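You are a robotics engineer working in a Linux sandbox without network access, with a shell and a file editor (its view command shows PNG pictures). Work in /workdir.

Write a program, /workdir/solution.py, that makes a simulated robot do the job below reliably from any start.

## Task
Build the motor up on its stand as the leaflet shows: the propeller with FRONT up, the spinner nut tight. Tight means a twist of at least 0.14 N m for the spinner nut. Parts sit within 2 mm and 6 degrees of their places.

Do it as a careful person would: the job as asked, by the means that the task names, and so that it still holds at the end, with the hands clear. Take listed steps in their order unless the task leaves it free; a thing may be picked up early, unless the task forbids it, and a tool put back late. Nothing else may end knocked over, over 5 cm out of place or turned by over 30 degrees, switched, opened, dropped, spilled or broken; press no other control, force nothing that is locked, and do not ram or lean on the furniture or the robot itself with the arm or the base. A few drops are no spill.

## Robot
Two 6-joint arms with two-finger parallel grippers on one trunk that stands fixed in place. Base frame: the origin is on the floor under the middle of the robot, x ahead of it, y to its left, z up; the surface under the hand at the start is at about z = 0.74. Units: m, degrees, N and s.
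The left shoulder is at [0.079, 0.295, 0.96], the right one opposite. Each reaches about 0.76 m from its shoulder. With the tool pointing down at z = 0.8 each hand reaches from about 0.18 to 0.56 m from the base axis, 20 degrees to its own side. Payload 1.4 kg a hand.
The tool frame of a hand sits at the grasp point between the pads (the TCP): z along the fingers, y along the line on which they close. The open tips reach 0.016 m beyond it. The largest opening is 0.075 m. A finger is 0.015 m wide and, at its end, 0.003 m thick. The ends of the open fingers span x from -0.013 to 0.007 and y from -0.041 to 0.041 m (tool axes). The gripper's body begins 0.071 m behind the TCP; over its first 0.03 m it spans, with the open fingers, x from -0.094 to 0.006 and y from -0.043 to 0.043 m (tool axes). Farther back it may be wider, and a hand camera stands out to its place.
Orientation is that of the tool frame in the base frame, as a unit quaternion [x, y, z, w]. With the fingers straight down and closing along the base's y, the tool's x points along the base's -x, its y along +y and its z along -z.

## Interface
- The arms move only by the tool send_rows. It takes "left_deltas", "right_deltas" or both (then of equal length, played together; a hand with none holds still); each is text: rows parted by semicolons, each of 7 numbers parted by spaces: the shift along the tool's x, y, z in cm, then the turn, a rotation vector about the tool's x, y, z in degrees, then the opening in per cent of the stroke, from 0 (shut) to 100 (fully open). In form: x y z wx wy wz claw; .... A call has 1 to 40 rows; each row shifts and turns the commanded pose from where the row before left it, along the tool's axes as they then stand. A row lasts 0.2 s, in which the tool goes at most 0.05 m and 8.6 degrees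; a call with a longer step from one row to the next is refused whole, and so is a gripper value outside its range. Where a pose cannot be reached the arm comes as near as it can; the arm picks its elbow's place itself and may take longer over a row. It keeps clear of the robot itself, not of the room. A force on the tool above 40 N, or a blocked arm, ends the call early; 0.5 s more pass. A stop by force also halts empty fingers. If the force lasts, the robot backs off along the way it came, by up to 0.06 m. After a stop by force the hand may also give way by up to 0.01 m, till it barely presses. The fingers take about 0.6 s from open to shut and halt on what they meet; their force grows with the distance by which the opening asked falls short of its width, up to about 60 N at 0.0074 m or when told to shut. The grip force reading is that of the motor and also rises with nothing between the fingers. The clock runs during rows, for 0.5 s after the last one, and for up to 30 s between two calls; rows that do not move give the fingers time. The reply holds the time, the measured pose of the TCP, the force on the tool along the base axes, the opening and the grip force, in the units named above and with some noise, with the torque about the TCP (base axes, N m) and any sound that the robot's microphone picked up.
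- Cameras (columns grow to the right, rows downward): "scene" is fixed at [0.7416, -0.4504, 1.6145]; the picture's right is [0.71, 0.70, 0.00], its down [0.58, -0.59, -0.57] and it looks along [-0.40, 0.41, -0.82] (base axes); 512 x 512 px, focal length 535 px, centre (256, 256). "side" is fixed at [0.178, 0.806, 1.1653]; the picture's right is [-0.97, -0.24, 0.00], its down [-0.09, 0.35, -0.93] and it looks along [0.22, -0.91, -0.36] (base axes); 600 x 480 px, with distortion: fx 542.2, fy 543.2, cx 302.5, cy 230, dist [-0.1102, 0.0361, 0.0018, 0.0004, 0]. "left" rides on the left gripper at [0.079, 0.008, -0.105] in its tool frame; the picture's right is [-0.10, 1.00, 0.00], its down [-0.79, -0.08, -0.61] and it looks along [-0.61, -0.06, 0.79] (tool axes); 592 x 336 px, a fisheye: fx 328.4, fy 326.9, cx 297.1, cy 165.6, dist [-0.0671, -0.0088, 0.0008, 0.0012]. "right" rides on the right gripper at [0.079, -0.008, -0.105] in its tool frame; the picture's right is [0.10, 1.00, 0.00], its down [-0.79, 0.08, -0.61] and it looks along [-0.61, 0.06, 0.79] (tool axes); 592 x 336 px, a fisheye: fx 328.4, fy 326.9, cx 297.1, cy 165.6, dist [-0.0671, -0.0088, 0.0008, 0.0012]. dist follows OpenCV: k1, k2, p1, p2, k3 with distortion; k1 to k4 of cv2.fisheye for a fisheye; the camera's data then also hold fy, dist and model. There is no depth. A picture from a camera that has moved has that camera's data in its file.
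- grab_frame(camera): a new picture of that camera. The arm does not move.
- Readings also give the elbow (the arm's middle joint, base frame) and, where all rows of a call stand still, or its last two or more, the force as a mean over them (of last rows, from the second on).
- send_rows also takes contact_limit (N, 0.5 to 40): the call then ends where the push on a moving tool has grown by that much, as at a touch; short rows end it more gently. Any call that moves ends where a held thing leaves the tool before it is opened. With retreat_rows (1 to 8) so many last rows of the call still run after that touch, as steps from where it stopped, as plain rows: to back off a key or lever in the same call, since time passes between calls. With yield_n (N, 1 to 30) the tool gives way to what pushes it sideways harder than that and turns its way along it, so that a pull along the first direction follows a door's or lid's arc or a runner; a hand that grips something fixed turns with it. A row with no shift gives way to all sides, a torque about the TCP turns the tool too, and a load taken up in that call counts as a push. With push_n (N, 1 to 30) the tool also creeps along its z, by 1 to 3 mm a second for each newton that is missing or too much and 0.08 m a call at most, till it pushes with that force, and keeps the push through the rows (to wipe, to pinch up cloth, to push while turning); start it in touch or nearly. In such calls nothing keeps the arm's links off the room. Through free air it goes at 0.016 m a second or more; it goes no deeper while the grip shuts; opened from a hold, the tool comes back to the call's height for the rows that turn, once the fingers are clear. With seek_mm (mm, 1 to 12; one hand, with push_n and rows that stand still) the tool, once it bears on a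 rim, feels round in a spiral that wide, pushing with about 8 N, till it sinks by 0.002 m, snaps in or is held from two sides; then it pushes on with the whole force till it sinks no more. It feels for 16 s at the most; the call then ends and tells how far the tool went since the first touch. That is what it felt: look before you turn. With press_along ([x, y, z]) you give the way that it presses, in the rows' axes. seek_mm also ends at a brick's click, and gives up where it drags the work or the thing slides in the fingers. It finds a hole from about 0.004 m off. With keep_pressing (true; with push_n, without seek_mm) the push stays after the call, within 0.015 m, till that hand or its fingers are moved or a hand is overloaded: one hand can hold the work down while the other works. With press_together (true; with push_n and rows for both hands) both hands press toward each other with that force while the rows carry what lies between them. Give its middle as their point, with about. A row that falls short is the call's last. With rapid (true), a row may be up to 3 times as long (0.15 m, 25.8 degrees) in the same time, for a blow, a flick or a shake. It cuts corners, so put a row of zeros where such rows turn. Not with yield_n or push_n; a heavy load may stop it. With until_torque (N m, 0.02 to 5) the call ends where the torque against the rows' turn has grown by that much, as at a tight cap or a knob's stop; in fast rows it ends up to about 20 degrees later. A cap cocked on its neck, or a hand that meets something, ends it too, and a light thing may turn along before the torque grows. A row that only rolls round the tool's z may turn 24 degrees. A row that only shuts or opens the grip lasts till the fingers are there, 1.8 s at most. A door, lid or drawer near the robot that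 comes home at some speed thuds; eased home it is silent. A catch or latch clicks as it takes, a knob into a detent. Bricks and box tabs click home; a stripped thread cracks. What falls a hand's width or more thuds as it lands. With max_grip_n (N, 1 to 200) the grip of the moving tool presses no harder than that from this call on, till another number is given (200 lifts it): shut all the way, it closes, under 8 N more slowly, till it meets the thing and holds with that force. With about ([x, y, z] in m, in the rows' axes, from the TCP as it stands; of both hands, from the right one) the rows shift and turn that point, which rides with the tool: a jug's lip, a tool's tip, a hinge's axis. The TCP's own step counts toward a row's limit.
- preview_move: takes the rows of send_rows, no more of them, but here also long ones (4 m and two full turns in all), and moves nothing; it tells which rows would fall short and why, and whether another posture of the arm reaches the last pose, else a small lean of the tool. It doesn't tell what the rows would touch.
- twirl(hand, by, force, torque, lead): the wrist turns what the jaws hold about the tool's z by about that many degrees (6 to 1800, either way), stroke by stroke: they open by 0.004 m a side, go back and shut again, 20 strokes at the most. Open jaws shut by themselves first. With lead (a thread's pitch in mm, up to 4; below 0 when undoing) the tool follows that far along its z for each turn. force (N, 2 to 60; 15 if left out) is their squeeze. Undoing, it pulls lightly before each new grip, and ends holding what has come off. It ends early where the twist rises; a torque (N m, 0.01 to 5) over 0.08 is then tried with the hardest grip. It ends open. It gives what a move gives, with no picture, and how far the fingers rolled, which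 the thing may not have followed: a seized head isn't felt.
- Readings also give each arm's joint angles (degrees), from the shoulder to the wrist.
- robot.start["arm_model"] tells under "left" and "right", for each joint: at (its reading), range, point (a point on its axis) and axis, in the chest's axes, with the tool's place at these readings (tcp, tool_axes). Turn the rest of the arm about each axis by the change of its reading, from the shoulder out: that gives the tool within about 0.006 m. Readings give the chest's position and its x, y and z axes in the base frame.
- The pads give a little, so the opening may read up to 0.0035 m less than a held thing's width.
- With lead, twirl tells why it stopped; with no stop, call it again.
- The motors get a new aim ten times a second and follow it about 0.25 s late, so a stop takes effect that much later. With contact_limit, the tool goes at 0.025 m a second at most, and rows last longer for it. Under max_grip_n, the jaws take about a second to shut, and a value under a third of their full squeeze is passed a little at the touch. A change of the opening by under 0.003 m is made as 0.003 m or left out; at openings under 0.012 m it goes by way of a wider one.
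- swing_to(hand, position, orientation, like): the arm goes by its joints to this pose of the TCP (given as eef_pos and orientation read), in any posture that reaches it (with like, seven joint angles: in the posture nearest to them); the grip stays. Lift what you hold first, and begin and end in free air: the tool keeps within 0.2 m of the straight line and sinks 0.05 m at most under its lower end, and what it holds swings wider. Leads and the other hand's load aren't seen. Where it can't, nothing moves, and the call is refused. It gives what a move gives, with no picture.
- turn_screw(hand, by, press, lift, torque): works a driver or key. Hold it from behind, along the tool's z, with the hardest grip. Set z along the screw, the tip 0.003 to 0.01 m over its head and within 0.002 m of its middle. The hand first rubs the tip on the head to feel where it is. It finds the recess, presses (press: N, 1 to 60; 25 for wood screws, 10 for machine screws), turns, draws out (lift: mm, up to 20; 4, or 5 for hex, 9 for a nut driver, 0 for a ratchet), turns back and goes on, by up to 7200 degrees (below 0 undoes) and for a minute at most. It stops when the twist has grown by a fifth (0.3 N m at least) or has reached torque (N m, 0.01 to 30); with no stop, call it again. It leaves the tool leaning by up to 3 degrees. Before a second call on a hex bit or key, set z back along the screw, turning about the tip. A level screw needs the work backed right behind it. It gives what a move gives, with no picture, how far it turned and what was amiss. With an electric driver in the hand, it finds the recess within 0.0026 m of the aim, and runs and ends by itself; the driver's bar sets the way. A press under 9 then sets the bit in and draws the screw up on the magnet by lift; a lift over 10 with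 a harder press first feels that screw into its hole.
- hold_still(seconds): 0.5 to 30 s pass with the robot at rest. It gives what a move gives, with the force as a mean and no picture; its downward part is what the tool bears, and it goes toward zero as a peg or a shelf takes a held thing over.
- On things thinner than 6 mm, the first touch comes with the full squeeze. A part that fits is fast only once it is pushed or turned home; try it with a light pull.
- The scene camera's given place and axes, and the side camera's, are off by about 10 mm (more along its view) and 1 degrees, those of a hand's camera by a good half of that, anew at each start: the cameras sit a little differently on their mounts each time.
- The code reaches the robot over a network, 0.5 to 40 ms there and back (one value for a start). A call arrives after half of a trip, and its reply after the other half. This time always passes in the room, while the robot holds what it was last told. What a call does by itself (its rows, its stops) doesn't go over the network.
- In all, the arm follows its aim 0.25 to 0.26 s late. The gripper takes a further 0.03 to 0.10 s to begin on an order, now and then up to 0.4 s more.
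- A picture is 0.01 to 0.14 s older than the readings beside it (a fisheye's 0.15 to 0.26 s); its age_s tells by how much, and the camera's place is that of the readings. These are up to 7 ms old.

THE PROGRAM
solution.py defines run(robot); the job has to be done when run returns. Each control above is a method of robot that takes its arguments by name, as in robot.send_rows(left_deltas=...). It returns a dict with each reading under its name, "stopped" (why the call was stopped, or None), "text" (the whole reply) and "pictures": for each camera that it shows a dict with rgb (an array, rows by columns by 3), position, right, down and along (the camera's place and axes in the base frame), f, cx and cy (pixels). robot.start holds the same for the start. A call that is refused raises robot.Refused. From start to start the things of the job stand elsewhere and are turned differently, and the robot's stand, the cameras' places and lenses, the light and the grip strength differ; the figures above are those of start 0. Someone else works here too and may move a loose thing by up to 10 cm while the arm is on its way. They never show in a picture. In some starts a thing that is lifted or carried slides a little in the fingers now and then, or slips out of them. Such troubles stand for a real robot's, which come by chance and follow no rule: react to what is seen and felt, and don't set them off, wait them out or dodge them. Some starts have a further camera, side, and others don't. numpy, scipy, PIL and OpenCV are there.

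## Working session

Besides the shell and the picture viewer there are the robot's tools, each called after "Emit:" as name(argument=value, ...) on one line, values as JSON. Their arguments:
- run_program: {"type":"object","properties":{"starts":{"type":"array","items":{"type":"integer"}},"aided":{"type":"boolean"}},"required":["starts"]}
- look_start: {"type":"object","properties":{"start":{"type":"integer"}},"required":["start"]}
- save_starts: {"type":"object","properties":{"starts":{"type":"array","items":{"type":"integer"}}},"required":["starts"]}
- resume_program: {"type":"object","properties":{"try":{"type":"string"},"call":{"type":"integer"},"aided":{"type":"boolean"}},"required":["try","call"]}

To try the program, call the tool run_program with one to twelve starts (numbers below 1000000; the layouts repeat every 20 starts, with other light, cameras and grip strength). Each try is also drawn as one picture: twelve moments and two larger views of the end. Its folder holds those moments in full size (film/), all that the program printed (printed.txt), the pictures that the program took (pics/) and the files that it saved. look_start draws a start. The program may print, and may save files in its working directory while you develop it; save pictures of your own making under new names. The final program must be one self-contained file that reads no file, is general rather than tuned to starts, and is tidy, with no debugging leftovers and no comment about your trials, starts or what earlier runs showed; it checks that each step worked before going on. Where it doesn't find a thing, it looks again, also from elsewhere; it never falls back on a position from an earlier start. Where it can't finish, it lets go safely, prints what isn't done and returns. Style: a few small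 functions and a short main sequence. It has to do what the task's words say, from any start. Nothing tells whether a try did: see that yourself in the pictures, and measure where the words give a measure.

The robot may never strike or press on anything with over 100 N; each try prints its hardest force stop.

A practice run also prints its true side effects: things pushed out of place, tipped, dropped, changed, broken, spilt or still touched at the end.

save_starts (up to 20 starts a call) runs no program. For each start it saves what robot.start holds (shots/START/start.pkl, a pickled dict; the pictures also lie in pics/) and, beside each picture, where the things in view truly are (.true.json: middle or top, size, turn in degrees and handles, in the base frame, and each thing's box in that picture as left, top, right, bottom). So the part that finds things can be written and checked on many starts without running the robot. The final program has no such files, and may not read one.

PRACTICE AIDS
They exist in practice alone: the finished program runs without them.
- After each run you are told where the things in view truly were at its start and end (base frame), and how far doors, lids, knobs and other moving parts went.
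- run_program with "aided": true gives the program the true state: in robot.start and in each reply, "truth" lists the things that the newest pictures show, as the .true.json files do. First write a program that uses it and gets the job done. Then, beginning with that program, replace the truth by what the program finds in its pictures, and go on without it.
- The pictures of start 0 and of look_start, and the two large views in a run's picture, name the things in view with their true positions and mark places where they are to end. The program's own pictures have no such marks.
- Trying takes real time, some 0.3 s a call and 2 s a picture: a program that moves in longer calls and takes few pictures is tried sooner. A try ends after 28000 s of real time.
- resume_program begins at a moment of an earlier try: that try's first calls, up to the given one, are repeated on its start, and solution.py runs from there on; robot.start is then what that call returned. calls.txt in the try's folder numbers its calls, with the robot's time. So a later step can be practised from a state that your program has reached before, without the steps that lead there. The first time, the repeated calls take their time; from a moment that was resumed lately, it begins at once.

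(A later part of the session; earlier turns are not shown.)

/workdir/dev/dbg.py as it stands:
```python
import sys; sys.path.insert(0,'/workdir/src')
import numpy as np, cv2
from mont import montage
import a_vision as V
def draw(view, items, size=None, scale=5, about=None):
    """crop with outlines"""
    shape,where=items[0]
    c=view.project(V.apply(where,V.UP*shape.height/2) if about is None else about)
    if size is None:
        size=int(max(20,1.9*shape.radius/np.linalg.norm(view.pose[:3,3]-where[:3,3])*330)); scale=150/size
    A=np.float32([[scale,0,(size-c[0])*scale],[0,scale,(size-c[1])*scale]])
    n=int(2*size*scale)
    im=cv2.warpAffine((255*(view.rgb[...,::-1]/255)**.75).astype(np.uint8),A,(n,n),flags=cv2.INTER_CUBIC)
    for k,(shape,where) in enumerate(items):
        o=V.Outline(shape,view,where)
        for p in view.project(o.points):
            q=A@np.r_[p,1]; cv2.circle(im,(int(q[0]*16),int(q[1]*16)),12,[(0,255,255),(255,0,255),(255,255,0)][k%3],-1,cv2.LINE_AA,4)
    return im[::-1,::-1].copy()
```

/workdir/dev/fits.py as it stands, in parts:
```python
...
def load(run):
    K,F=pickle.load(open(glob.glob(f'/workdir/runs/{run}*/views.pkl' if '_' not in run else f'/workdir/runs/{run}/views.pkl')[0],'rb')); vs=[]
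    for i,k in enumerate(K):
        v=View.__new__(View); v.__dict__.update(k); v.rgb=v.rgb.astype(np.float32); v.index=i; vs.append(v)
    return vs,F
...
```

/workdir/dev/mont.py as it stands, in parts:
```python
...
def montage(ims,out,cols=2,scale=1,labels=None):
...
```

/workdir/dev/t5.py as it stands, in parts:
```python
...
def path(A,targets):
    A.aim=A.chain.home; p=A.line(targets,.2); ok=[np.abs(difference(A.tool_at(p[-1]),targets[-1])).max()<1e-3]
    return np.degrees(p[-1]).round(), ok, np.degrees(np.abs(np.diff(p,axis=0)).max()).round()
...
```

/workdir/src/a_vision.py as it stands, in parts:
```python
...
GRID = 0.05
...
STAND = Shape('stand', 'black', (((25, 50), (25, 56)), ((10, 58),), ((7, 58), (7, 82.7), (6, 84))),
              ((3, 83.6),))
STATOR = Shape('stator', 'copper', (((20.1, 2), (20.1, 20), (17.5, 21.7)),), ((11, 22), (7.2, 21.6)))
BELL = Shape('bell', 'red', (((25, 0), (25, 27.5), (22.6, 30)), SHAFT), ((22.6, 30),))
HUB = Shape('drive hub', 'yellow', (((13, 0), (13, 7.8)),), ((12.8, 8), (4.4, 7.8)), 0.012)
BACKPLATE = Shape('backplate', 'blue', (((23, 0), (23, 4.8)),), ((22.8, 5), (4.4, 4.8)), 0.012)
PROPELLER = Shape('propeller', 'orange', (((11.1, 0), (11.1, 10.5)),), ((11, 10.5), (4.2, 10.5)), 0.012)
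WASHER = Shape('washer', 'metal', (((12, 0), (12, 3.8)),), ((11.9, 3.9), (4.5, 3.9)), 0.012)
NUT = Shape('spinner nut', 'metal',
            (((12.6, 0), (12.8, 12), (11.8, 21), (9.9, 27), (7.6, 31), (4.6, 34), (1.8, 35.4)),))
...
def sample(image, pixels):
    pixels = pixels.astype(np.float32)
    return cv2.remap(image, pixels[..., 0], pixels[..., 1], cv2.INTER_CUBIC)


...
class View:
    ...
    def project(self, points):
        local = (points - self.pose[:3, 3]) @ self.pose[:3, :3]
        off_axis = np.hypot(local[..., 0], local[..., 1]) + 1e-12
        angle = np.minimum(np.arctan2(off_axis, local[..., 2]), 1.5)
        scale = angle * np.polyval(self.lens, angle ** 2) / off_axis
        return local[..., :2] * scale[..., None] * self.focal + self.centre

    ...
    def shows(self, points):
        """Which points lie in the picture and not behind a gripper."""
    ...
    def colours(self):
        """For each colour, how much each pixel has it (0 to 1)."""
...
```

Emit:
run_program(starts=[0,1,2,3,4,5,6,7,8,9,10,11], aided=true)

```text
start 0: the program ran to its end; ended at 21 s after 16 calls; force stops 0; side effects: none; picture: runs/018_start0/film.png
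truly, at the start (base frame, m): wound stator middle [0.404, 0.335, 0.763], turned -24.0 degrees; motor bell middle [0.52, 0.202, 0.785], turned -134.0 degrees; drive hub middle [0.328, 0.125, 0.768], turned -90.0 degrees; spinner backplate middle [0.328, -0.255, 0.766], turned -90.0 degrees; large propeller middle [0.453, -0.3, 0.769], turned -90.0 degrees; propeller washer middle [0.328, -0.335, 0.766], turned -90.0 degrees; spinner nut middle [0.443, 0.265, 0.77], turned -90.0 degrees; motor stand middle [0.368, -0.065, 0.794], turned -90.0 degrees; motor board middle [0.358, -0.065, 0.755], turned -90.0 degrees; motor leaflet middle [0.675, -0.104, 0.873], turned -96.0 degrees
truly, at the end (base frame, m): wound stator middle [0.404, 0.335, 0.763], turned -24.0 degrees; motor bell middle [0.52, 0.202, 0.785], turned -134.0 degrees; drive hub middle [0.328, 0.125, 0.768], turned -90.0 degrees; spinner backplate middle [0.328, -0.255, 0.766], turned -90.0 degrees; large propeller middle [0.453, -0.3, 0.769], turned -90.0 degrees; propeller washer middle [0.328, -0.335, 0.766], turned -90.0 degrees; spinner nut middle [0.443, 0.265, 0.77], turned -90.0 degrees; trailing edge strip middle [0.58, -0.578, 0.755], turned 6.0 degrees; motor leaflet middle [0.675, -0.104, 0.873], turned -96.0 degrees; top spar middle [0.583, -0.63, 0.756], turned 0.0 degrees; motor stand middle [0.368, -0.065, 0.794], turned -90.0 degrees; leading edge dowel middle [0.583, -0.664, 0.756], turned 0.0 degrees; motor board middle [0.358, -0.065, 0.755], turned -90.0 degrees; rear spar middle [0.581, -0.696, 0.757], turned 0.0 degrees; small propeller middle [0.479, 0.27, 0.532], turned -90.0 degrees; main spar middle [0.581, -0.728, 0.759], turned 0.0 degrees

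start 1: the program ran to its end; ended at 20 s after 16 calls; force stops 0; side effects: none; picture: runs/018_start1/film.png
truly, at the start (base frame, m): wound stator middle [0.523, 0.344, 0.763], turned 13.0 degrees; motor bell middle [0.604, 0.054, 0.785], turned -163.0 degrees; drive hub middle [0.428, 0.125, 0.768], turned -90.0 degrees; spinner backplate middle [0.428, -0.255, 0.766], turned -90.0 degrees; large propeller middle [0.553, -0.3, 0.769], turned -90.0 degrees; propeller washer middle [0.428, -0.335, 0.766], turned -90.0 degrees; spinner nut middle [0.543, 0.265, 0.77], turned -90.0 degrees; motor stand middle [0.468, -0.065, 0.794], turned -90.0 degrees; motor board middle [0.458, -0.065, 0.755], turned -90.0 degrees
truly, at the end (base frame, m): wound stator middle [0.523, 0.344, 0.763], turned 13.0 degrees; motor bell middle [0.604, 0.054, 0.785], turned -163.0 degrees; drive hub middle [0.428, 0.125, 0.768], turned -90.0 degrees; spinner backplate middle [0.428, -0.255, 0.766], turned -90.0 degrees; large propeller middle [0.553, -0.3, 0.769], turned -90.0 degrees; propeller washer middle [0.428, -0.335, 0.766], turned -90.0 degrees; spinner nut middle [0.543, 0.265, 0.77], turned -90.0 degrees; motor stand middle [0.468, -0.065, 0.794], turned -90.0 degrees; trailing edge strip middle [0.68, -0.577, 0.755], turned 6.0 degrees; motor board middle [0.458, -0.065, 0.755], turned -90.0 degrees; top spar middle [0.683, -0.63, 0.756], turned 0.0 degrees; motor leaflet middle [0.77, 0.057, 0.873], turned -85.0 degrees; leading edge dowel middle [0.683, -0.664, 0.756], turned 0.0 degrees; rear spar middle [0.682, -0.696, 0.757], turned 0.0 degrees

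start 2: the program ran to its end; ended at 21 s after 16 calls; force stops 0; side effects: none; picture: runs/018_start2/film.png
truly, at the start (base frame, m): wound stator middle [0.349, 0.179, 0.763], turned -164.0 degrees; motor bell middle [0.506, 0.141, 0.785], turned -21.0 degrees; drive hub middle [0.328, 0.125, 0.768], turned -90.0 degrees; spinner backplate middle [0.328, -0.255, 0.766], turned -90.0 degrees; large propeller middle [0.453, -0.3, 0.769], turned -90.0 degrees; propeller washer middle [0.328, -0.335, 0.766], turned -90.0 degrees; spinner nut middle [0.443, 0.265, 0.77], turned -90.0 degrees; motor stand middle [0.368, -0.065, 0.794], turned -90.0 degrees; motor board middle [0.358, -0.065, 0.755], turned -90.0 degrees
truly, at the end (base frame, m): wound stator middle [0.349, 0.179, 0.763], turned -164.0 degrees; motor bell middle [0.506, 0.141, 0.785], turned -21.0 degrees; drive hub middle [0.328, 0.125, 0.768], turned -90.0 degrees; spinner backplate middle [0.328, -0.255, 0.766], turned -90.0 degrees; large propeller middle [0.453, -0.3, 0.769], turned -90.0 degrees; propeller washer middle [0.328, -0.335, 0.766], turned -90.0 degrees; spinner nut middle [0.443, 0.265, 0.77], turned -90.0 degrees; trailing edge strip middle [0.58, -0.578, 0.755], turned 6.0 degrees; top spar middle [0.583, -0.63, 0.756], turned 0.0 degrees; motor leaflet middle [0.676, -0.087, 0.873], turned -92.0 degrees; motor stand middle [0.368, -0.065, 0.794], turned -90.0 degrees; motor board middle [0.358, -0.065, 0.755], turned -90.0 degrees; leading edge dowel middle [0.583, -0.664, 0.756], turned 0.0 degrees; rear spar middle [0.581, -0.696, 0.757], turned 0.0 degrees; main spar middle [0.581, -0.728, 0.759], turned 0.0 degrees

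start 3: the program ran to its end; ended at 21 s after 16 calls; force stops 0; side effects: none; picture: runs/018_start3/film.png
truly, at the start (base frame, m): wound stator middle [0.563, 0.305, 0.763], turned -179.0 degrees; motor bell middle [0.38, 0.227, 0.785], turned -169.0 degrees; drive hub middle [0.378, 0.125, 0.768], turned -90.0 degrees; spinner backplate middle [0.378, -0.255, 0.766], turned -90.0 degrees; large propeller middle [0.503, -0.3, 0.769], turned -90.0 degrees; propeller washer middle [0.378, -0.335, 0.766], turned -90.0 degrees; spinner nut middle [0.478, 0.275, 0.77], turned 121.0 degrees; motor stand middle [0.418, -0.065, 0.794], turned -90.0 degrees; motor board middle [0.408, -0.065, 0.755], turned -90.0 degrees; motor leaflet middle [0.724, -0.131, 0.873], turned -88.0 degrees
truly, at the end (base frame, m): wound stator middle [0.563, 0.305, 0.763], turned -179.0 degrees; motor bell middle [0.38, 0.227, 0.785], turned -169.0 degrees; drive hub middle [0.378, 0.125, 0.768], turned -90.0 degrees; spinner backplate middle [0.378, -0.255, 0.766], turned -90.0 degrees; large propeller middle [0.503, -0.3, 0.769], turned -90.0 degrees; propeller washer middle [0.378, -0.335, 0.766], turned -90.0 degrees; spinner nut middle [0.478, 0.275, 0.77], turned 121.0 degrees; trailing edge strip middle [0.63, -0.578, 0.755], turned 6.0 degrees; motor stand middle [0.418, -0.065, 0.794], turned -90.0 degrees; motor leaflet middle [0.724, -0.131, 0.873], turned -88.0 degrees; motor board middle [0.408, -0.065, 0.755], turned -90.0 degrees; top spar middle [0.633, -0.63, 0.756], turned 0.0 degrees; leading edge dowel middle [0.633, -0.664, 0.756], turned 0.0 degrees; rear spar middle [0.632, -0.696, 0.757], turned 0.0 degrees; main spar middle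 [0.632, -0.728, 0.759], turned 0.0 degrees

start 4: the program ran to its end; ended at 21 s after 16 calls; force stops 0; side effects: none; picture: runs/018_start4/film.png
truly, at the start (base frame, m): wound stator middle [0.342, 0.325, 0.763], turned -179.0 degrees; motor bell middle [0.52, 0.276, 0.785], turned 153.0 degrees; drive hub middle [0.328, 0.175, 0.768], turned -90.0 degrees; spinner backplate middle [0.328, -0.205, 0.766], turned -90.0 degrees; large propeller middle [0.453, -0.25, 0.769], turned -90.0 degrees; propeller washer middle [0.328, -0.285, 0.766], turned -90.0 degrees; spinner nut middle [0.443, 0.315, 0.77], turned -90.0 degrees; motor stand middle [0.368, -0.015, 0.794], turned -90.0 degrees; motor board middle [0.358, -0.015, 0.755], turned -90.0 degrees; motor leaflet middle [0.674, -0.117, 0.873], turned -87.0 degrees
truly, at the end (base frame, m): wound stator middle [0.342, 0.325, 0.763], turned -179.0 degrees; motor bell middle [0.52, 0.276, 0.785], turned 153.0 degrees; drive hub middle [0.328, 0.175, 0.768], turned -90.0 degrees; spinner backplate middle [0.328, -0.205, 0.766], turned -90.0 degrees; large propeller middle [0.453, -0.25, 0.769], turned -90.0 degrees; propeller washer middle [0.328, -0.285, 0.766], turned -90.0 degrees; spinner nut middle [0.443, 0.315, 0.77], turned -90.0 degrees; trailing edge strip middle [0.58, -0.528, 0.755], turned 6.0 degrees; top spar middle [0.583, -0.58, 0.756], turned 0.0 degrees; motor leaflet middle [0.674, -0.117, 0.873], turned -87.0 degrees; leading edge dowel middle [0.583, -0.614, 0.756], turned 0.0 degrees; rear spar middle [0.582, -0.646, 0.757], turned 0.0 degrees; main spar middle [0.582, -0.678, 0.759], turned 0.0 degrees; motor stand middle [0.368, -0.015, 0.794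], turned -90.0 degrees; motor board middle [0.358, -0.015, 0.755], turned -90.0 degrees

start 5: the program ran to its end; ended at 22 s after 16 calls; force stops 0; side effects: none; picture: runs/018_start5/film.png
truly, at the start (base frame, m): wound stator middle [0.286, 0.235, 0.763], turned -80.0 degrees; motor bell middle [0.256, -0.049, 0.785], turned -73.0 degrees; drive hub middle [0.328, 0.125, 0.768], turned -90.0 degrees; spinner backplate middle [0.328, -0.255, 0.766], turned -90.0 degrees; large propeller middle [0.453, -0.3, 0.769], turned -90.0 degrees; propeller washer middle [0.328, -0.335, 0.766], turned -90.0 degrees; spinner nut middle [0.443, 0.265, 0.77], turned -90.0 degrees; motor stand middle [0.368, -0.065, 0.794], turned -90.0 degrees; motor board middle [0.358, -0.065, 0.755], turned -90.0 degrees; motor leaflet middle [0.66, -0.129, 0.873], turned -90.0 degrees
truly, at the end (base frame, m): wound stator middle [0.286, 0.235, 0.763], turned -80.0 degrees; motor bell middle [0.256, -0.049, 0.785], turned -73.0 degrees; drive hub middle [0.328, 0.125, 0.768], turned -90.0 degrees; spinner backplate middle [0.328, -0.255, 0.766], turned -90.0 degrees; large propeller middle [0.453, -0.3, 0.769], turned -90.0 degrees; propeller washer middle [0.328, -0.335, 0.766], turned -90.0 degrees; spinner nut middle [0.443, 0.265, 0.77], turned -90.0 degrees; trailing edge strip middle [0.58, -0.578, 0.755], turned 6.0 degrees; motor leaflet middle [0.66, -0.129, 0.873], turned -90.0 degrees; top spar middle [0.583, -0.63, 0.756], turned 0.0 degrees; motor stand middle [0.368, -0.065, 0.794], turned -90.0 degrees; motor board middle [0.358, -0.065, 0.755], turned -90.0 degrees; leading edge dowel middle [0.583, -0.664, 0.756], turned 0.0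 degrees; rear spar middle [0.581, -0.696, 0.757], turned 0.0 degrees; main spar middle [0.581, -0.728, 0.759], turned 0.0 degrees

start 6: the program ran to its end; ended at 22 s after 16 calls; force stops 0; side effects: none; picture: runs/018_start6/film.png
truly, at the start (base frame, m): wound stator middle [0.519, 0.073, 0.763], turned 97.0 degrees; motor bell middle [0.46, 0.184, 0.785], turned -46.0 degrees; drive hub middle [0.328, 0.175, 0.768], turned -90.0 degrees; spinner backplate middle [0.328, -0.205, 0.766], turned -90.0 degrees; large propeller middle [0.453, -0.25, 0.769], turned -90.0 degrees; propeller washer middle [0.328, -0.285, 0.766], turned -90.0 degrees; spinner nut middle [0.443, 0.315, 0.77], turned -90.0 degrees; motor stand middle [0.368, -0.015, 0.794], turned -90.0 degrees; motor board middle [0.358, -0.015, 0.755], turned -90.0 degrees
truly, at the end (base frame, m): wound stator middle [0.519, 0.073, 0.763], turned 97.0 degrees; motor bell middle [0.46, 0.184, 0.785], turned -46.0 degrees; drive hub middle [0.328, 0.175, 0.768], turned -90.0 degrees; spinner backplate middle [0.328, -0.205, 0.766], turned -90.0 degrees; large propeller middle [0.453, -0.25, 0.769], turned -90.0 degrees; propeller washer middle [0.328, -0.285, 0.766], turned -90.0 degrees; spinner nut middle [0.443, 0.315, 0.77], turned -90.0 degrees; trailing edge strip middle [0.58, -0.528, 0.755], turned 6.0 degrees; top spar middle [0.583, -0.58, 0.756], turned 0.0 degrees; motor leaflet middle [0.673, 0.103, 0.873], turned -93.0 degrees; leading edge dowel middle [0.583, -0.614, 0.756], turned 0.0 degrees; rear spar middle [0.582, -0.646, 0.757], turned 0.0 degrees; main spar middle [0.582, -0.678, 0.759], turned 0.0 degrees; motor stand middle [0.368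, -0.015, 0.794], turned -90.0 degrees; motor board middle [0.358, -0.015, 0.755], turned -90.0 degrees

start 7: the program ran to its end; ended at 21 s after 16 calls; force stops 0; side effects: none; picture: runs/018_start7/film.png
truly, at the start (base frame, m): wound stator middle [0.5, 0.024, 0.763], turned 140.0 degrees; motor bell middle [0.487, 0.196, 0.785], turned -88.0 degrees; drive hub middle [0.328, 0.075, 0.768], turned -90.0 degrees; spinner backplate middle [0.328, -0.305, 0.766], turned -90.0 degrees; large propeller middle [0.453, -0.35, 0.769], turned -90.0 degrees; propeller washer middle [0.328, -0.385, 0.766], turned -90.0 degrees; spinner nut middle [0.428, 0.258, 0.77], turned -144.0 degrees; motor stand middle [0.368, -0.115, 0.794], turned -90.0 degrees; motor board middle [0.358, -0.115, 0.755], turned -90.0 degrees; motor leaflet middle [0.692, -0.054, 0.873], turned -98.0 degrees
truly, at the end (base frame, m): wound stator middle [0.5, 0.024, 0.763], turned 140.0 degrees; motor bell middle [0.487, 0.196, 0.785], turned -88.0 degrees; drive hub middle [0.328, 0.075, 0.768], turned -90.0 degrees; spinner backplate middle [0.328, -0.305, 0.766], turned -90.0 degrees; large propeller middle [0.453, -0.35, 0.769], turned -90.0 degrees; propeller washer middle [0.328, -0.385, 0.766], turned -90.0 degrees; spinner nut middle [0.428, 0.258, 0.77], turned -144.0 degrees; motor stand middle [0.368, -0.115, 0.794], turned -90.0 degrees; motor board middle [0.358, -0.115, 0.755], turned -90.0 degrees; trailing edge strip middle [0.58, -0.628, 0.755], turned 6.0 degrees; motor leaflet middle [0.692, -0.054, 0.873], turned -98.0 degrees; top spar middle [0.583, -0.68, 0.756], turned 0.0 degrees; leading edge dowel middle [0.583, -0.714, 0.756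], turned 0.0 degrees; small propeller middle [0.479, 0.22, 0.532], turned -90.0 degrees; rear spar middle [0.582, -0.746, 0.757], turned 0.0 degrees

start 8: the program ran to its end; ended at 21 s after 16 calls; force stops 0; side effects: none; picture: runs/018_start8/film.png
truly, at the start (base frame, m): wound stator middle [0.533, 0.31, 0.763], turned 63.0 degrees; motor bell middle [0.51, 0.096, 0.785], turned 132.0 degrees; drive hub middle [0.328, 0.225, 0.768], turned -90.0 degrees; spinner backplate middle [0.328, -0.155, 0.766], turned -90.0 degrees; large propeller middle [0.453, -0.2, 0.769], turned -90.0 degrees; propeller washer middle [0.328, -0.235, 0.766], turned -90.0 degrees; spinner nut middle [0.443, 0.365, 0.77], turned -90.0 degrees; motor stand middle [0.368, 0.035, 0.794], turned -90.0 degrees; motor board middle [0.358, 0.035, 0.755], turned -90.0 degrees
truly, at the end (base frame, m): wound stator middle [0.533, 0.31, 0.763], turned 63.0 degrees; motor bell middle [0.51, 0.096, 0.785], turned 132.0 degrees; drive hub middle [0.328, 0.225, 0.768], turned -90.0 degrees; spinner backplate middle [0.328, -0.155, 0.766], turned -90.0 degrees; large propeller middle [0.453, -0.2, 0.769], turned -90.0 degrees; propeller washer middle [0.328, -0.235, 0.766], turned -90.0 degrees; spinner nut middle [0.443, 0.365, 0.77], turned -90.0 degrees; trailing edge strip middle [0.58, -0.478, 0.755], turned 6.0 degrees; top spar middle [0.583, -0.53, 0.756], turned 0.0 degrees; leading edge dowel middle [0.583, -0.564, 0.756], turned 0.0 degrees; rear spar middle [0.581, -0.596, 0.757], turned 0.0 degrees; main spar middle [0.581, -0.628, 0.759], turned 0.0 degrees; motor stand middle [0.368, 0.035, 0.794], turned -90.0 degrees; motor board middle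 [0.358, 0.035, 0.755], turned -90.0 degrees; motor leaflet middle [0.704, 0.008, 0.873], turned -97.0 degrees

start 9: the program ran to its end; ended at 20 s after 16 calls; force stops 0; side effects: none; picture: runs/018_start9/film.png
truly, at the start (base frame, m): wound stator middle [0.357, 0.285, 0.763], turned -126.0 degrees; motor bell middle [0.515, 0.089, 0.785], turned 155.0 degrees; drive hub middle [0.378, 0.125, 0.768], turned -90.0 degrees; spinner backplate middle [0.378, -0.255, 0.766], turned -90.0 degrees; large propeller middle [0.503, -0.3, 0.769], turned -90.0 degrees; propeller washer middle [0.378, -0.335, 0.766], turned -90.0 degrees; spinner nut middle [0.5, 0.252, 0.77], turned -132.0 degrees; motor stand middle [0.418, -0.065, 0.794], turned -90.0 degrees; motor board middle [0.408, -0.065, 0.755], turned -90.0 degrees; motor leaflet middle [0.73, -0.015, 0.873], turned -86.0 degrees
truly, at the end (base frame, m): wound stator middle [0.357, 0.285, 0.763], turned -126.0 degrees; motor bell middle [0.515, 0.089, 0.785], turned 155.0 degrees; drive hub middle [0.378, 0.125, 0.768], turned -90.0 degrees; spinner backplate middle [0.378, -0.255, 0.766], turned -90.0 degrees; large propeller middle [0.503, -0.3, 0.769], turned -90.0 degrees; propeller washer middle [0.378, -0.335, 0.766], turned -90.0 degrees; spinner nut middle [0.5, 0.252, 0.77], turned -132.0 degrees; trailing edge strip middle [0.63, -0.578, 0.755], turned 6.0 degrees; motor stand middle [0.418, -0.065, 0.794], turned -90.0 degrees; motor board middle [0.408, -0.065, 0.755], turned -90.0 degrees; top spar middle [0.633, -0.63, 0.756], turned 0.0 degrees; leading edge dowel middle [0.633, -0.664, 0.756], turned 0.0 degrees; rear spar middle [0.631, -0.696, 0.757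], turned 0.0 degrees; motor leaflet middle [0.73, -0.015, 0.873], turned -86.0 degrees; main spar middle [0.631, -0.728, 0.759], turned 0.0 degrees

start 10: the program ran to its end; ended at 21 s after 16 calls; force stops 0; side effects: none; picture: runs/018_start10/film.png
truly, at the start (base frame, m): wound stator middle [0.45, 0.223, 0.763], turned -54.0 degrees; motor bell middle [0.332, 0.406, 0.785], turned -132.0 degrees; drive hub middle [0.328, 0.275, 0.768], turned -90.0 degrees; spinner backplate middle [0.328, -0.105, 0.766], turned -90.0 degrees; large propeller middle [0.453, -0.15, 0.769], turned -90.0 degrees; propeller washer middle [0.328, -0.185, 0.766], turned -90.0 degrees; spinner nut middle [0.443, 0.415, 0.77], turned -90.0 degrees; motor stand middle [0.368, 0.085, 0.794], turned -90.0 degrees; motor board middle [0.358, 0.085, 0.755], turned -90.0 degrees; motor leaflet middle [0.665, 0.009, 0.873], turned -87.0 degrees
truly, at the end (base frame, m): wound stator middle [0.45, 0.223, 0.763], turned -54.0 degrees; motor bell middle [0.332, 0.406, 0.785], turned -132.0 degrees; drive hub middle [0.328, 0.275, 0.768], turned -90.0 degrees; spinner backplate middle [0.328, -0.105, 0.766], turned -90.0 degrees; large propeller middle [0.453, -0.15, 0.769], turned -90.0 degrees; propeller washer middle [0.328, -0.185, 0.766], turned -90.0 degrees; spinner nut middle [0.443, 0.415, 0.77], turned -90.0 degrees; trailing edge strip middle [0.58, -0.428, 0.755], turned 6.0 degrees; top spar middle [0.583, -0.48, 0.756], turned 0.0 degrees; leading edge dowel middle [0.583, -0.514, 0.756], turned 0.0 degrees; rear spar middle [0.581, -0.546, 0.757], turned 0.0 degrees; main spar middle [0.581, -0.578, 0.759], turned 0.0 degrees; motor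 stand middle [0.368, 0.085, 0.794], turned -90.0 degrees; motor board middle [0.358, 0.085, 0.755], turned -90.0 degrees; motor leaflet middle [0.665, 0.009, 0.873], turned -87.0 degrees; small propeller middle [0.479, 0.42, 0.532], turned -90.0 degrees

start 11: the program ran to its end; ended at 19 s after 16 calls; force stops 0; side effects: none; picture: runs/018_start11/film.png
truly, at the start (base frame, m): wound stator middle [0.587, 0.383, 0.763], turned -104.0 degrees; motor bell middle [0.552, 0.266, 0.785], turned 165.0 degrees; drive hub middle [0.428, 0.275, 0.768], turned -90.0 degrees; spinner backplate middle [0.428, -0.105, 0.766], turned -90.0 degrees; large propeller middle [0.553, -0.15, 0.769], turned -90.0 degrees; propeller washer middle [0.428, -0.185, 0.766], turned -90.0 degrees; spinner nut middle [0.532, 0.446, 0.77], turned -23.0 degrees; motor stand middle [0.468, 0.085, 0.794], turned -90.0 degrees; motor board middle [0.458, 0.085, 0.755], turned -90.0 degrees; trailing edge strip middle [0.68, -0.428, 0.755], turned 6.0 degrees; top spar middle [0.683, -0.48, 0.756], turned 0.0 degrees
truly, at the end (base frame, m): wound stator middle [0.587, 0.383, 0.763], turned -104.0 degrees; motor bell middle [0.552, 0.266, 0.785], turned 165.0 degrees; drive hub middle [0.428, 0.275, 0.768], turned -90.0 degrees; spinner backplate middle [0.428, -0.105, 0.766], turned -90.0 degrees; large propeller middle [0.553, -0.15, 0.769], turned -90.0 degrees; propeller washer middle [0.428, -0.185, 0.766], turned -90.0 degrees; spinner nut middle [0.532, 0.446, 0.77], turned -23.0 degrees; trailing edge strip middle [0.68, -0.428, 0.755], turned 6.0 degrees; motor stand middle [0.468, 0.085, 0.794], turned -90.0 degrees; top spar middle [0.683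, -0.48, 0.756], turned 0.0 degrees; motor board middle [0.458, 0.085, 0.755], turned -90.0 degrees; leading edge dowel middle [0.683, -0.514, 0.756], turned 0.0 degrees; rear spar middle [0.681, -0.546, 0.757], turned 0.0 degrees; main spar middle [0.681, -0.578, 0.759], turned 0.0 degrees; motor leaflet middle [0.786, 0.126, 0.873], turned -98.0 degrees
```

```bash
cd /workdir; ls runs | tail -13; grep -c "NO GRID" runs/018*/log.txt; grep grid runs/018_start3/log.txt; python3 dev/fits.py 018_start3 all
```

```text
017_start4
018_start0
018_start1
018_start10
018_start11
018_start2
018_start3
018_start4
018_start5
018_start6
018_start7
018_start8
018_start9
runs/018_start0/log.txt:0
runs/018_start1/log.txt:0
runs/018_start10/log.txt:0
runs/018_start11/log.txt:0
runs/018_start2/log.txt:0
runs/018_start3/log.txt:0
runs/018_start4/log.txt:0
runs/018_start5/log.txt:0
runs/018_start6/log.txt:0
runs/018_start7/log.txt:0
runs/018_start8/log.txt:0
runs/018_start9/log.txt:0
  grid left (958, np.float64(0.94)) miss [-9.   19.14  1.82  0.91 -1.07  0.27] sd [1.25 1.06 2.15]
  grid right (1774, np.float64(0.92)) miss [-5.93 13.63  0.23 -2.09 -1.35  2.47] sd [0.69 0.5  0.37]
  grid left (2040, np.float64(0.94)) miss [-0.77 -0.13  0.77  0.72 -0.27  0.15] sd [0.47 0.41 0.54]
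  grid right (1462, np.float64(0.92)) miss [-4.57  1.65 -0.23  1.07 -0.24 -0.02] sd [0.62 0.51 0.56]
  grid left (3677, np.float64(0.89)) miss [-0.24 -2.16 -0.98 -0.21 -0.28  0.1 ] sd [0.33 0.29 0.26]
  grid left (2016, np.float64(0.98)) miss [-2.89 -1.81 -0.65  0.06  0.31 -0.21] sd [0.58 0.42 0.53]
  grid left (1123, np.float64(0.94)) miss [ 0.81 -1.09 -0.36 -0.09  0.23 -0.06] sd [1.17 0.68 0.94]
  grid right (2149, np.float64(0.89)) miss [ 0.07  0.43  0.02  0.16 -0.   -0.2 ] sd [0.53 0.43 0.36]
  grid right (1639, np.float64(0.95)) miss [-2.53  1.33 -1.48 -0.11  0.24  0.37] sd [0.75 0.55 0.49]
  grid right (747, np.float64(0.96)) miss [ 0.2  -0.05 -0.47  0.05 -0.25 -0.08] sd [2.11 0.72 0.74]
```

View /workdir/view/a.png

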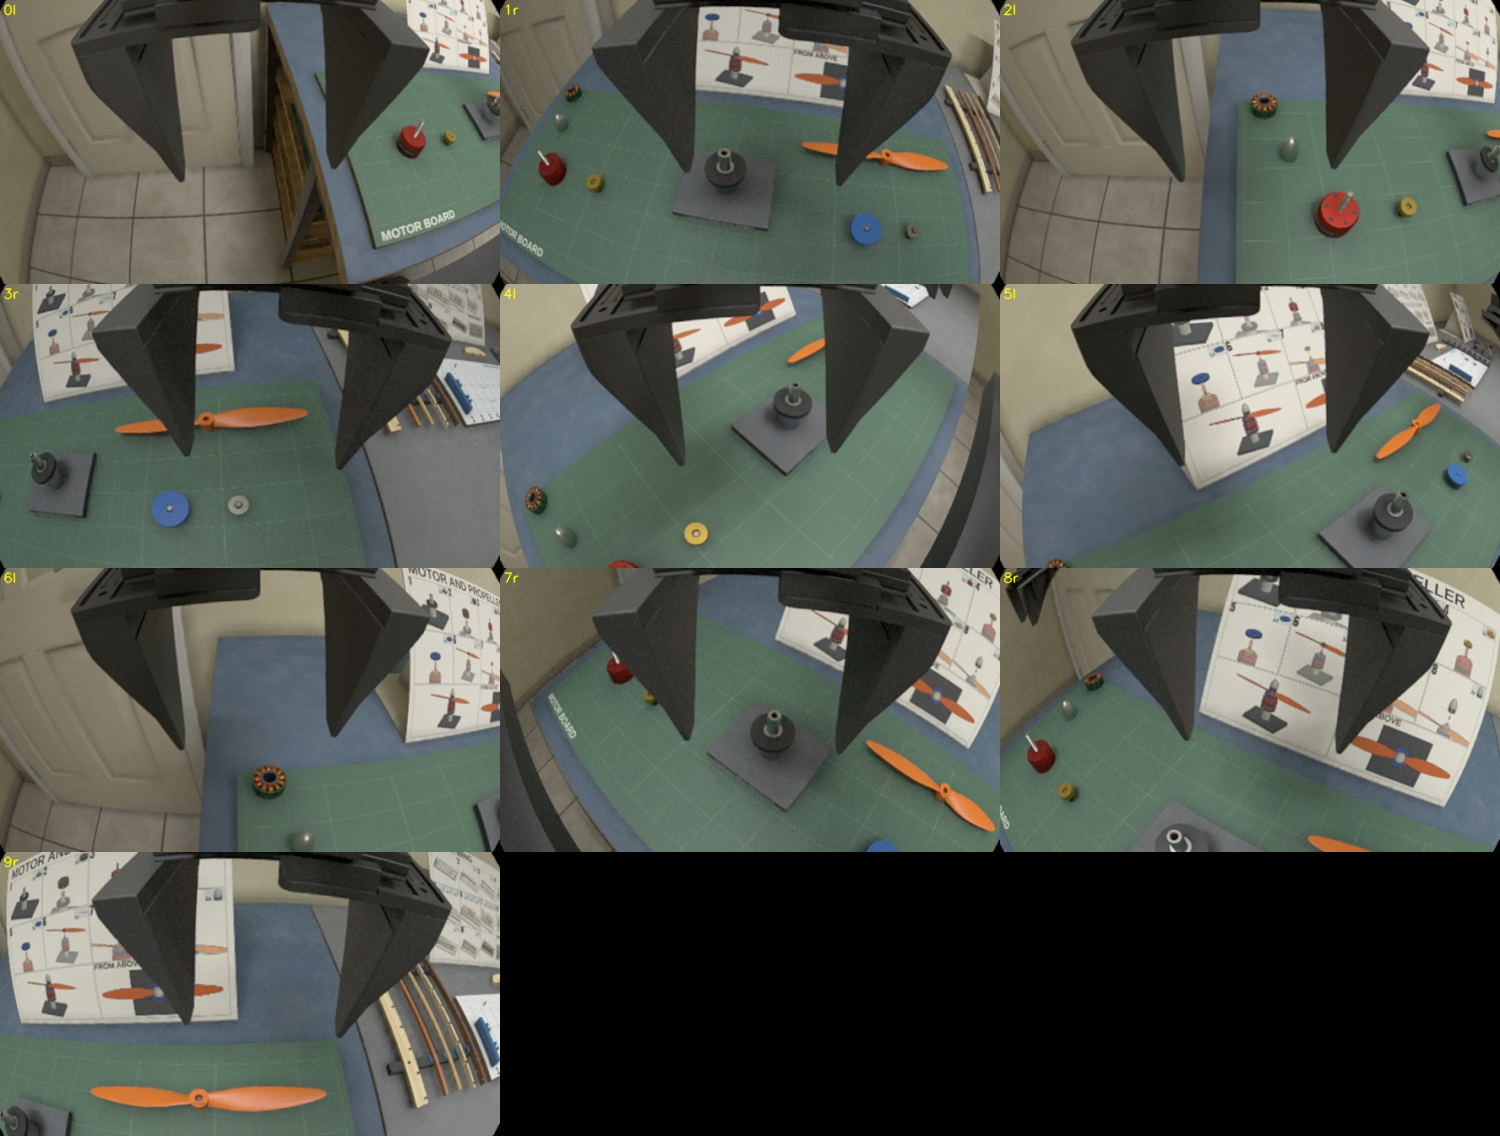

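```bash
cd /workdir && cat > dev/t8.py <<'E'
import sys,time; sys.path.insert(0,'/workdir/dev')
from fits import *
np.set_printoptions(precision=1,suppress=True,linewidth=200)
NAMES={STAND:'motor stand',STATOR:'wound stator',BELL:'motor bell',HUB:'drive hub',BACKPLATE:'spinner backplate',PROPELLER:'large propeller',WASHER:'propeller washer',NUT:'spinner nut'}
def truths(v):
    T=v.truth; b=np.array(T['motor board']['centre'])[:2]; S=np.round(b/GRID)*GRID-b
    return {s:np.r_[np.array(T[n]['centre'][:2])+S,T[n]['foot_top_z'][0]-.752] for s,n in NAMES.items() if n in T}
def votes(shape,views,z):
    P=np.stack(np.meshgrid(np.arange(.18,.72,.003),np.arange(-.6,.6,.003),[z],indexing='ij'),-1)[:,:,0]
    s=0;n=0.5
    for v in views:
        c=P[2::4,2::4]; m=cv2.resize(v.shows(c.reshape(-1,3)).reshape(c.shape[:2]).astype(np.float32),P.shape[1::-1])>.99
        s=s+sample(v.colours[shape.colour],v.project(P))*m; n=n+m
    return s/n,n
if __name__=='__main__':
  ims=[];lab=[]
  for r in sys.argv[1:]:
    vs,_=load(r); tr=truths(vs[-1])
    for sh in NAMES:
        t=time.time(); V_,n=votes(sh,vs,sh.rest+sh.height*(.7 if sh in (NUT,BELL) else 1)); ims.append(cv2.applyColorMap(np.uint8(V_.clip(0,1)*255)[::-1,::-1],cv2.COLORMAP_JET)); lab.append(sh.name)
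    print(time.time()-t)
  montage(ims,'/workdir/view/a.png',4,.95,lab)
E
OMP_NUM_THREADS=1 python3 dev/t8.py 018_start3 018_start5 018_start11;  for i in 0 1 2 3 4 5 6 7 8 9 10 11; do grep grid runs/018_start$i/log.txt | head -2 | sed 's/.*miss//; s/sd.*//' | tr '\n' ' '; echo; done
```

```text
0.4618828296661377
0.42137718200683594
0.369276762008667
 [-7.05 19.12  1.91  1.26  1.46 -0.38]   [-10.24  18.37   0.95   1.22  -0.7   -2.25]  
 [-7.99 13.24  1.77 -0.48 -3.15 -0.11]   [-5.63 20.92  2.56  1.25  1.74  1.7 ]  
 [-9.23 12.93  1.37 -0.83 -1.05  2.08]   [-2.46  3.16  0.82 -4.71  0.12  1.55]  
 [-9.   19.14  1.82  0.91 -1.07  0.27]   [-5.93 13.63  0.23 -2.09 -1.35  2.47]  
 [-6.6  17.42  1.42  2.07 -0.64  0.94]   [-5.85  6.29 -0.21 -0.7   2.85 -0.34]  
 [-5.71 22.72  0.6   2.53  1.65 -6.36]   [-3.75 11.59 -0.36 -2.85 -1.28  2.1 ]  
 [-5.42  8.42  0.63 -2.31  1.47 -2.84]   [-2.99  7.47 -0.81 -3.77 -0.39  1.39]  
 [-7.1  16.24  2.4  -0.65 -1.43 -1.9 ]   [-10.37  21.82   1.13   1.19  -4.29   0.95]  
 [-7.58 14.68  1.56 -0.92 -1.78  3.7 ]   [-7.57 15.16 -0.77 -0.57 -0.55 -0.25]  
 [-7.75 10.87  1.85 -2.17 -4.28  5.27]   [-8.96 16.78  1.43  0.91 -1.14 -0.28]  
 [-7.29 14.57  2.87  1.57  2.91 -0.62]   [-8.75 17.04  1.28  0.51 -1.2  -0.18]  
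 [-8.78 10.99  0.75 -3.   -5.79 -0.01]   [-6.3  17.36  2.16  0.73  1.81  0.11]  
```

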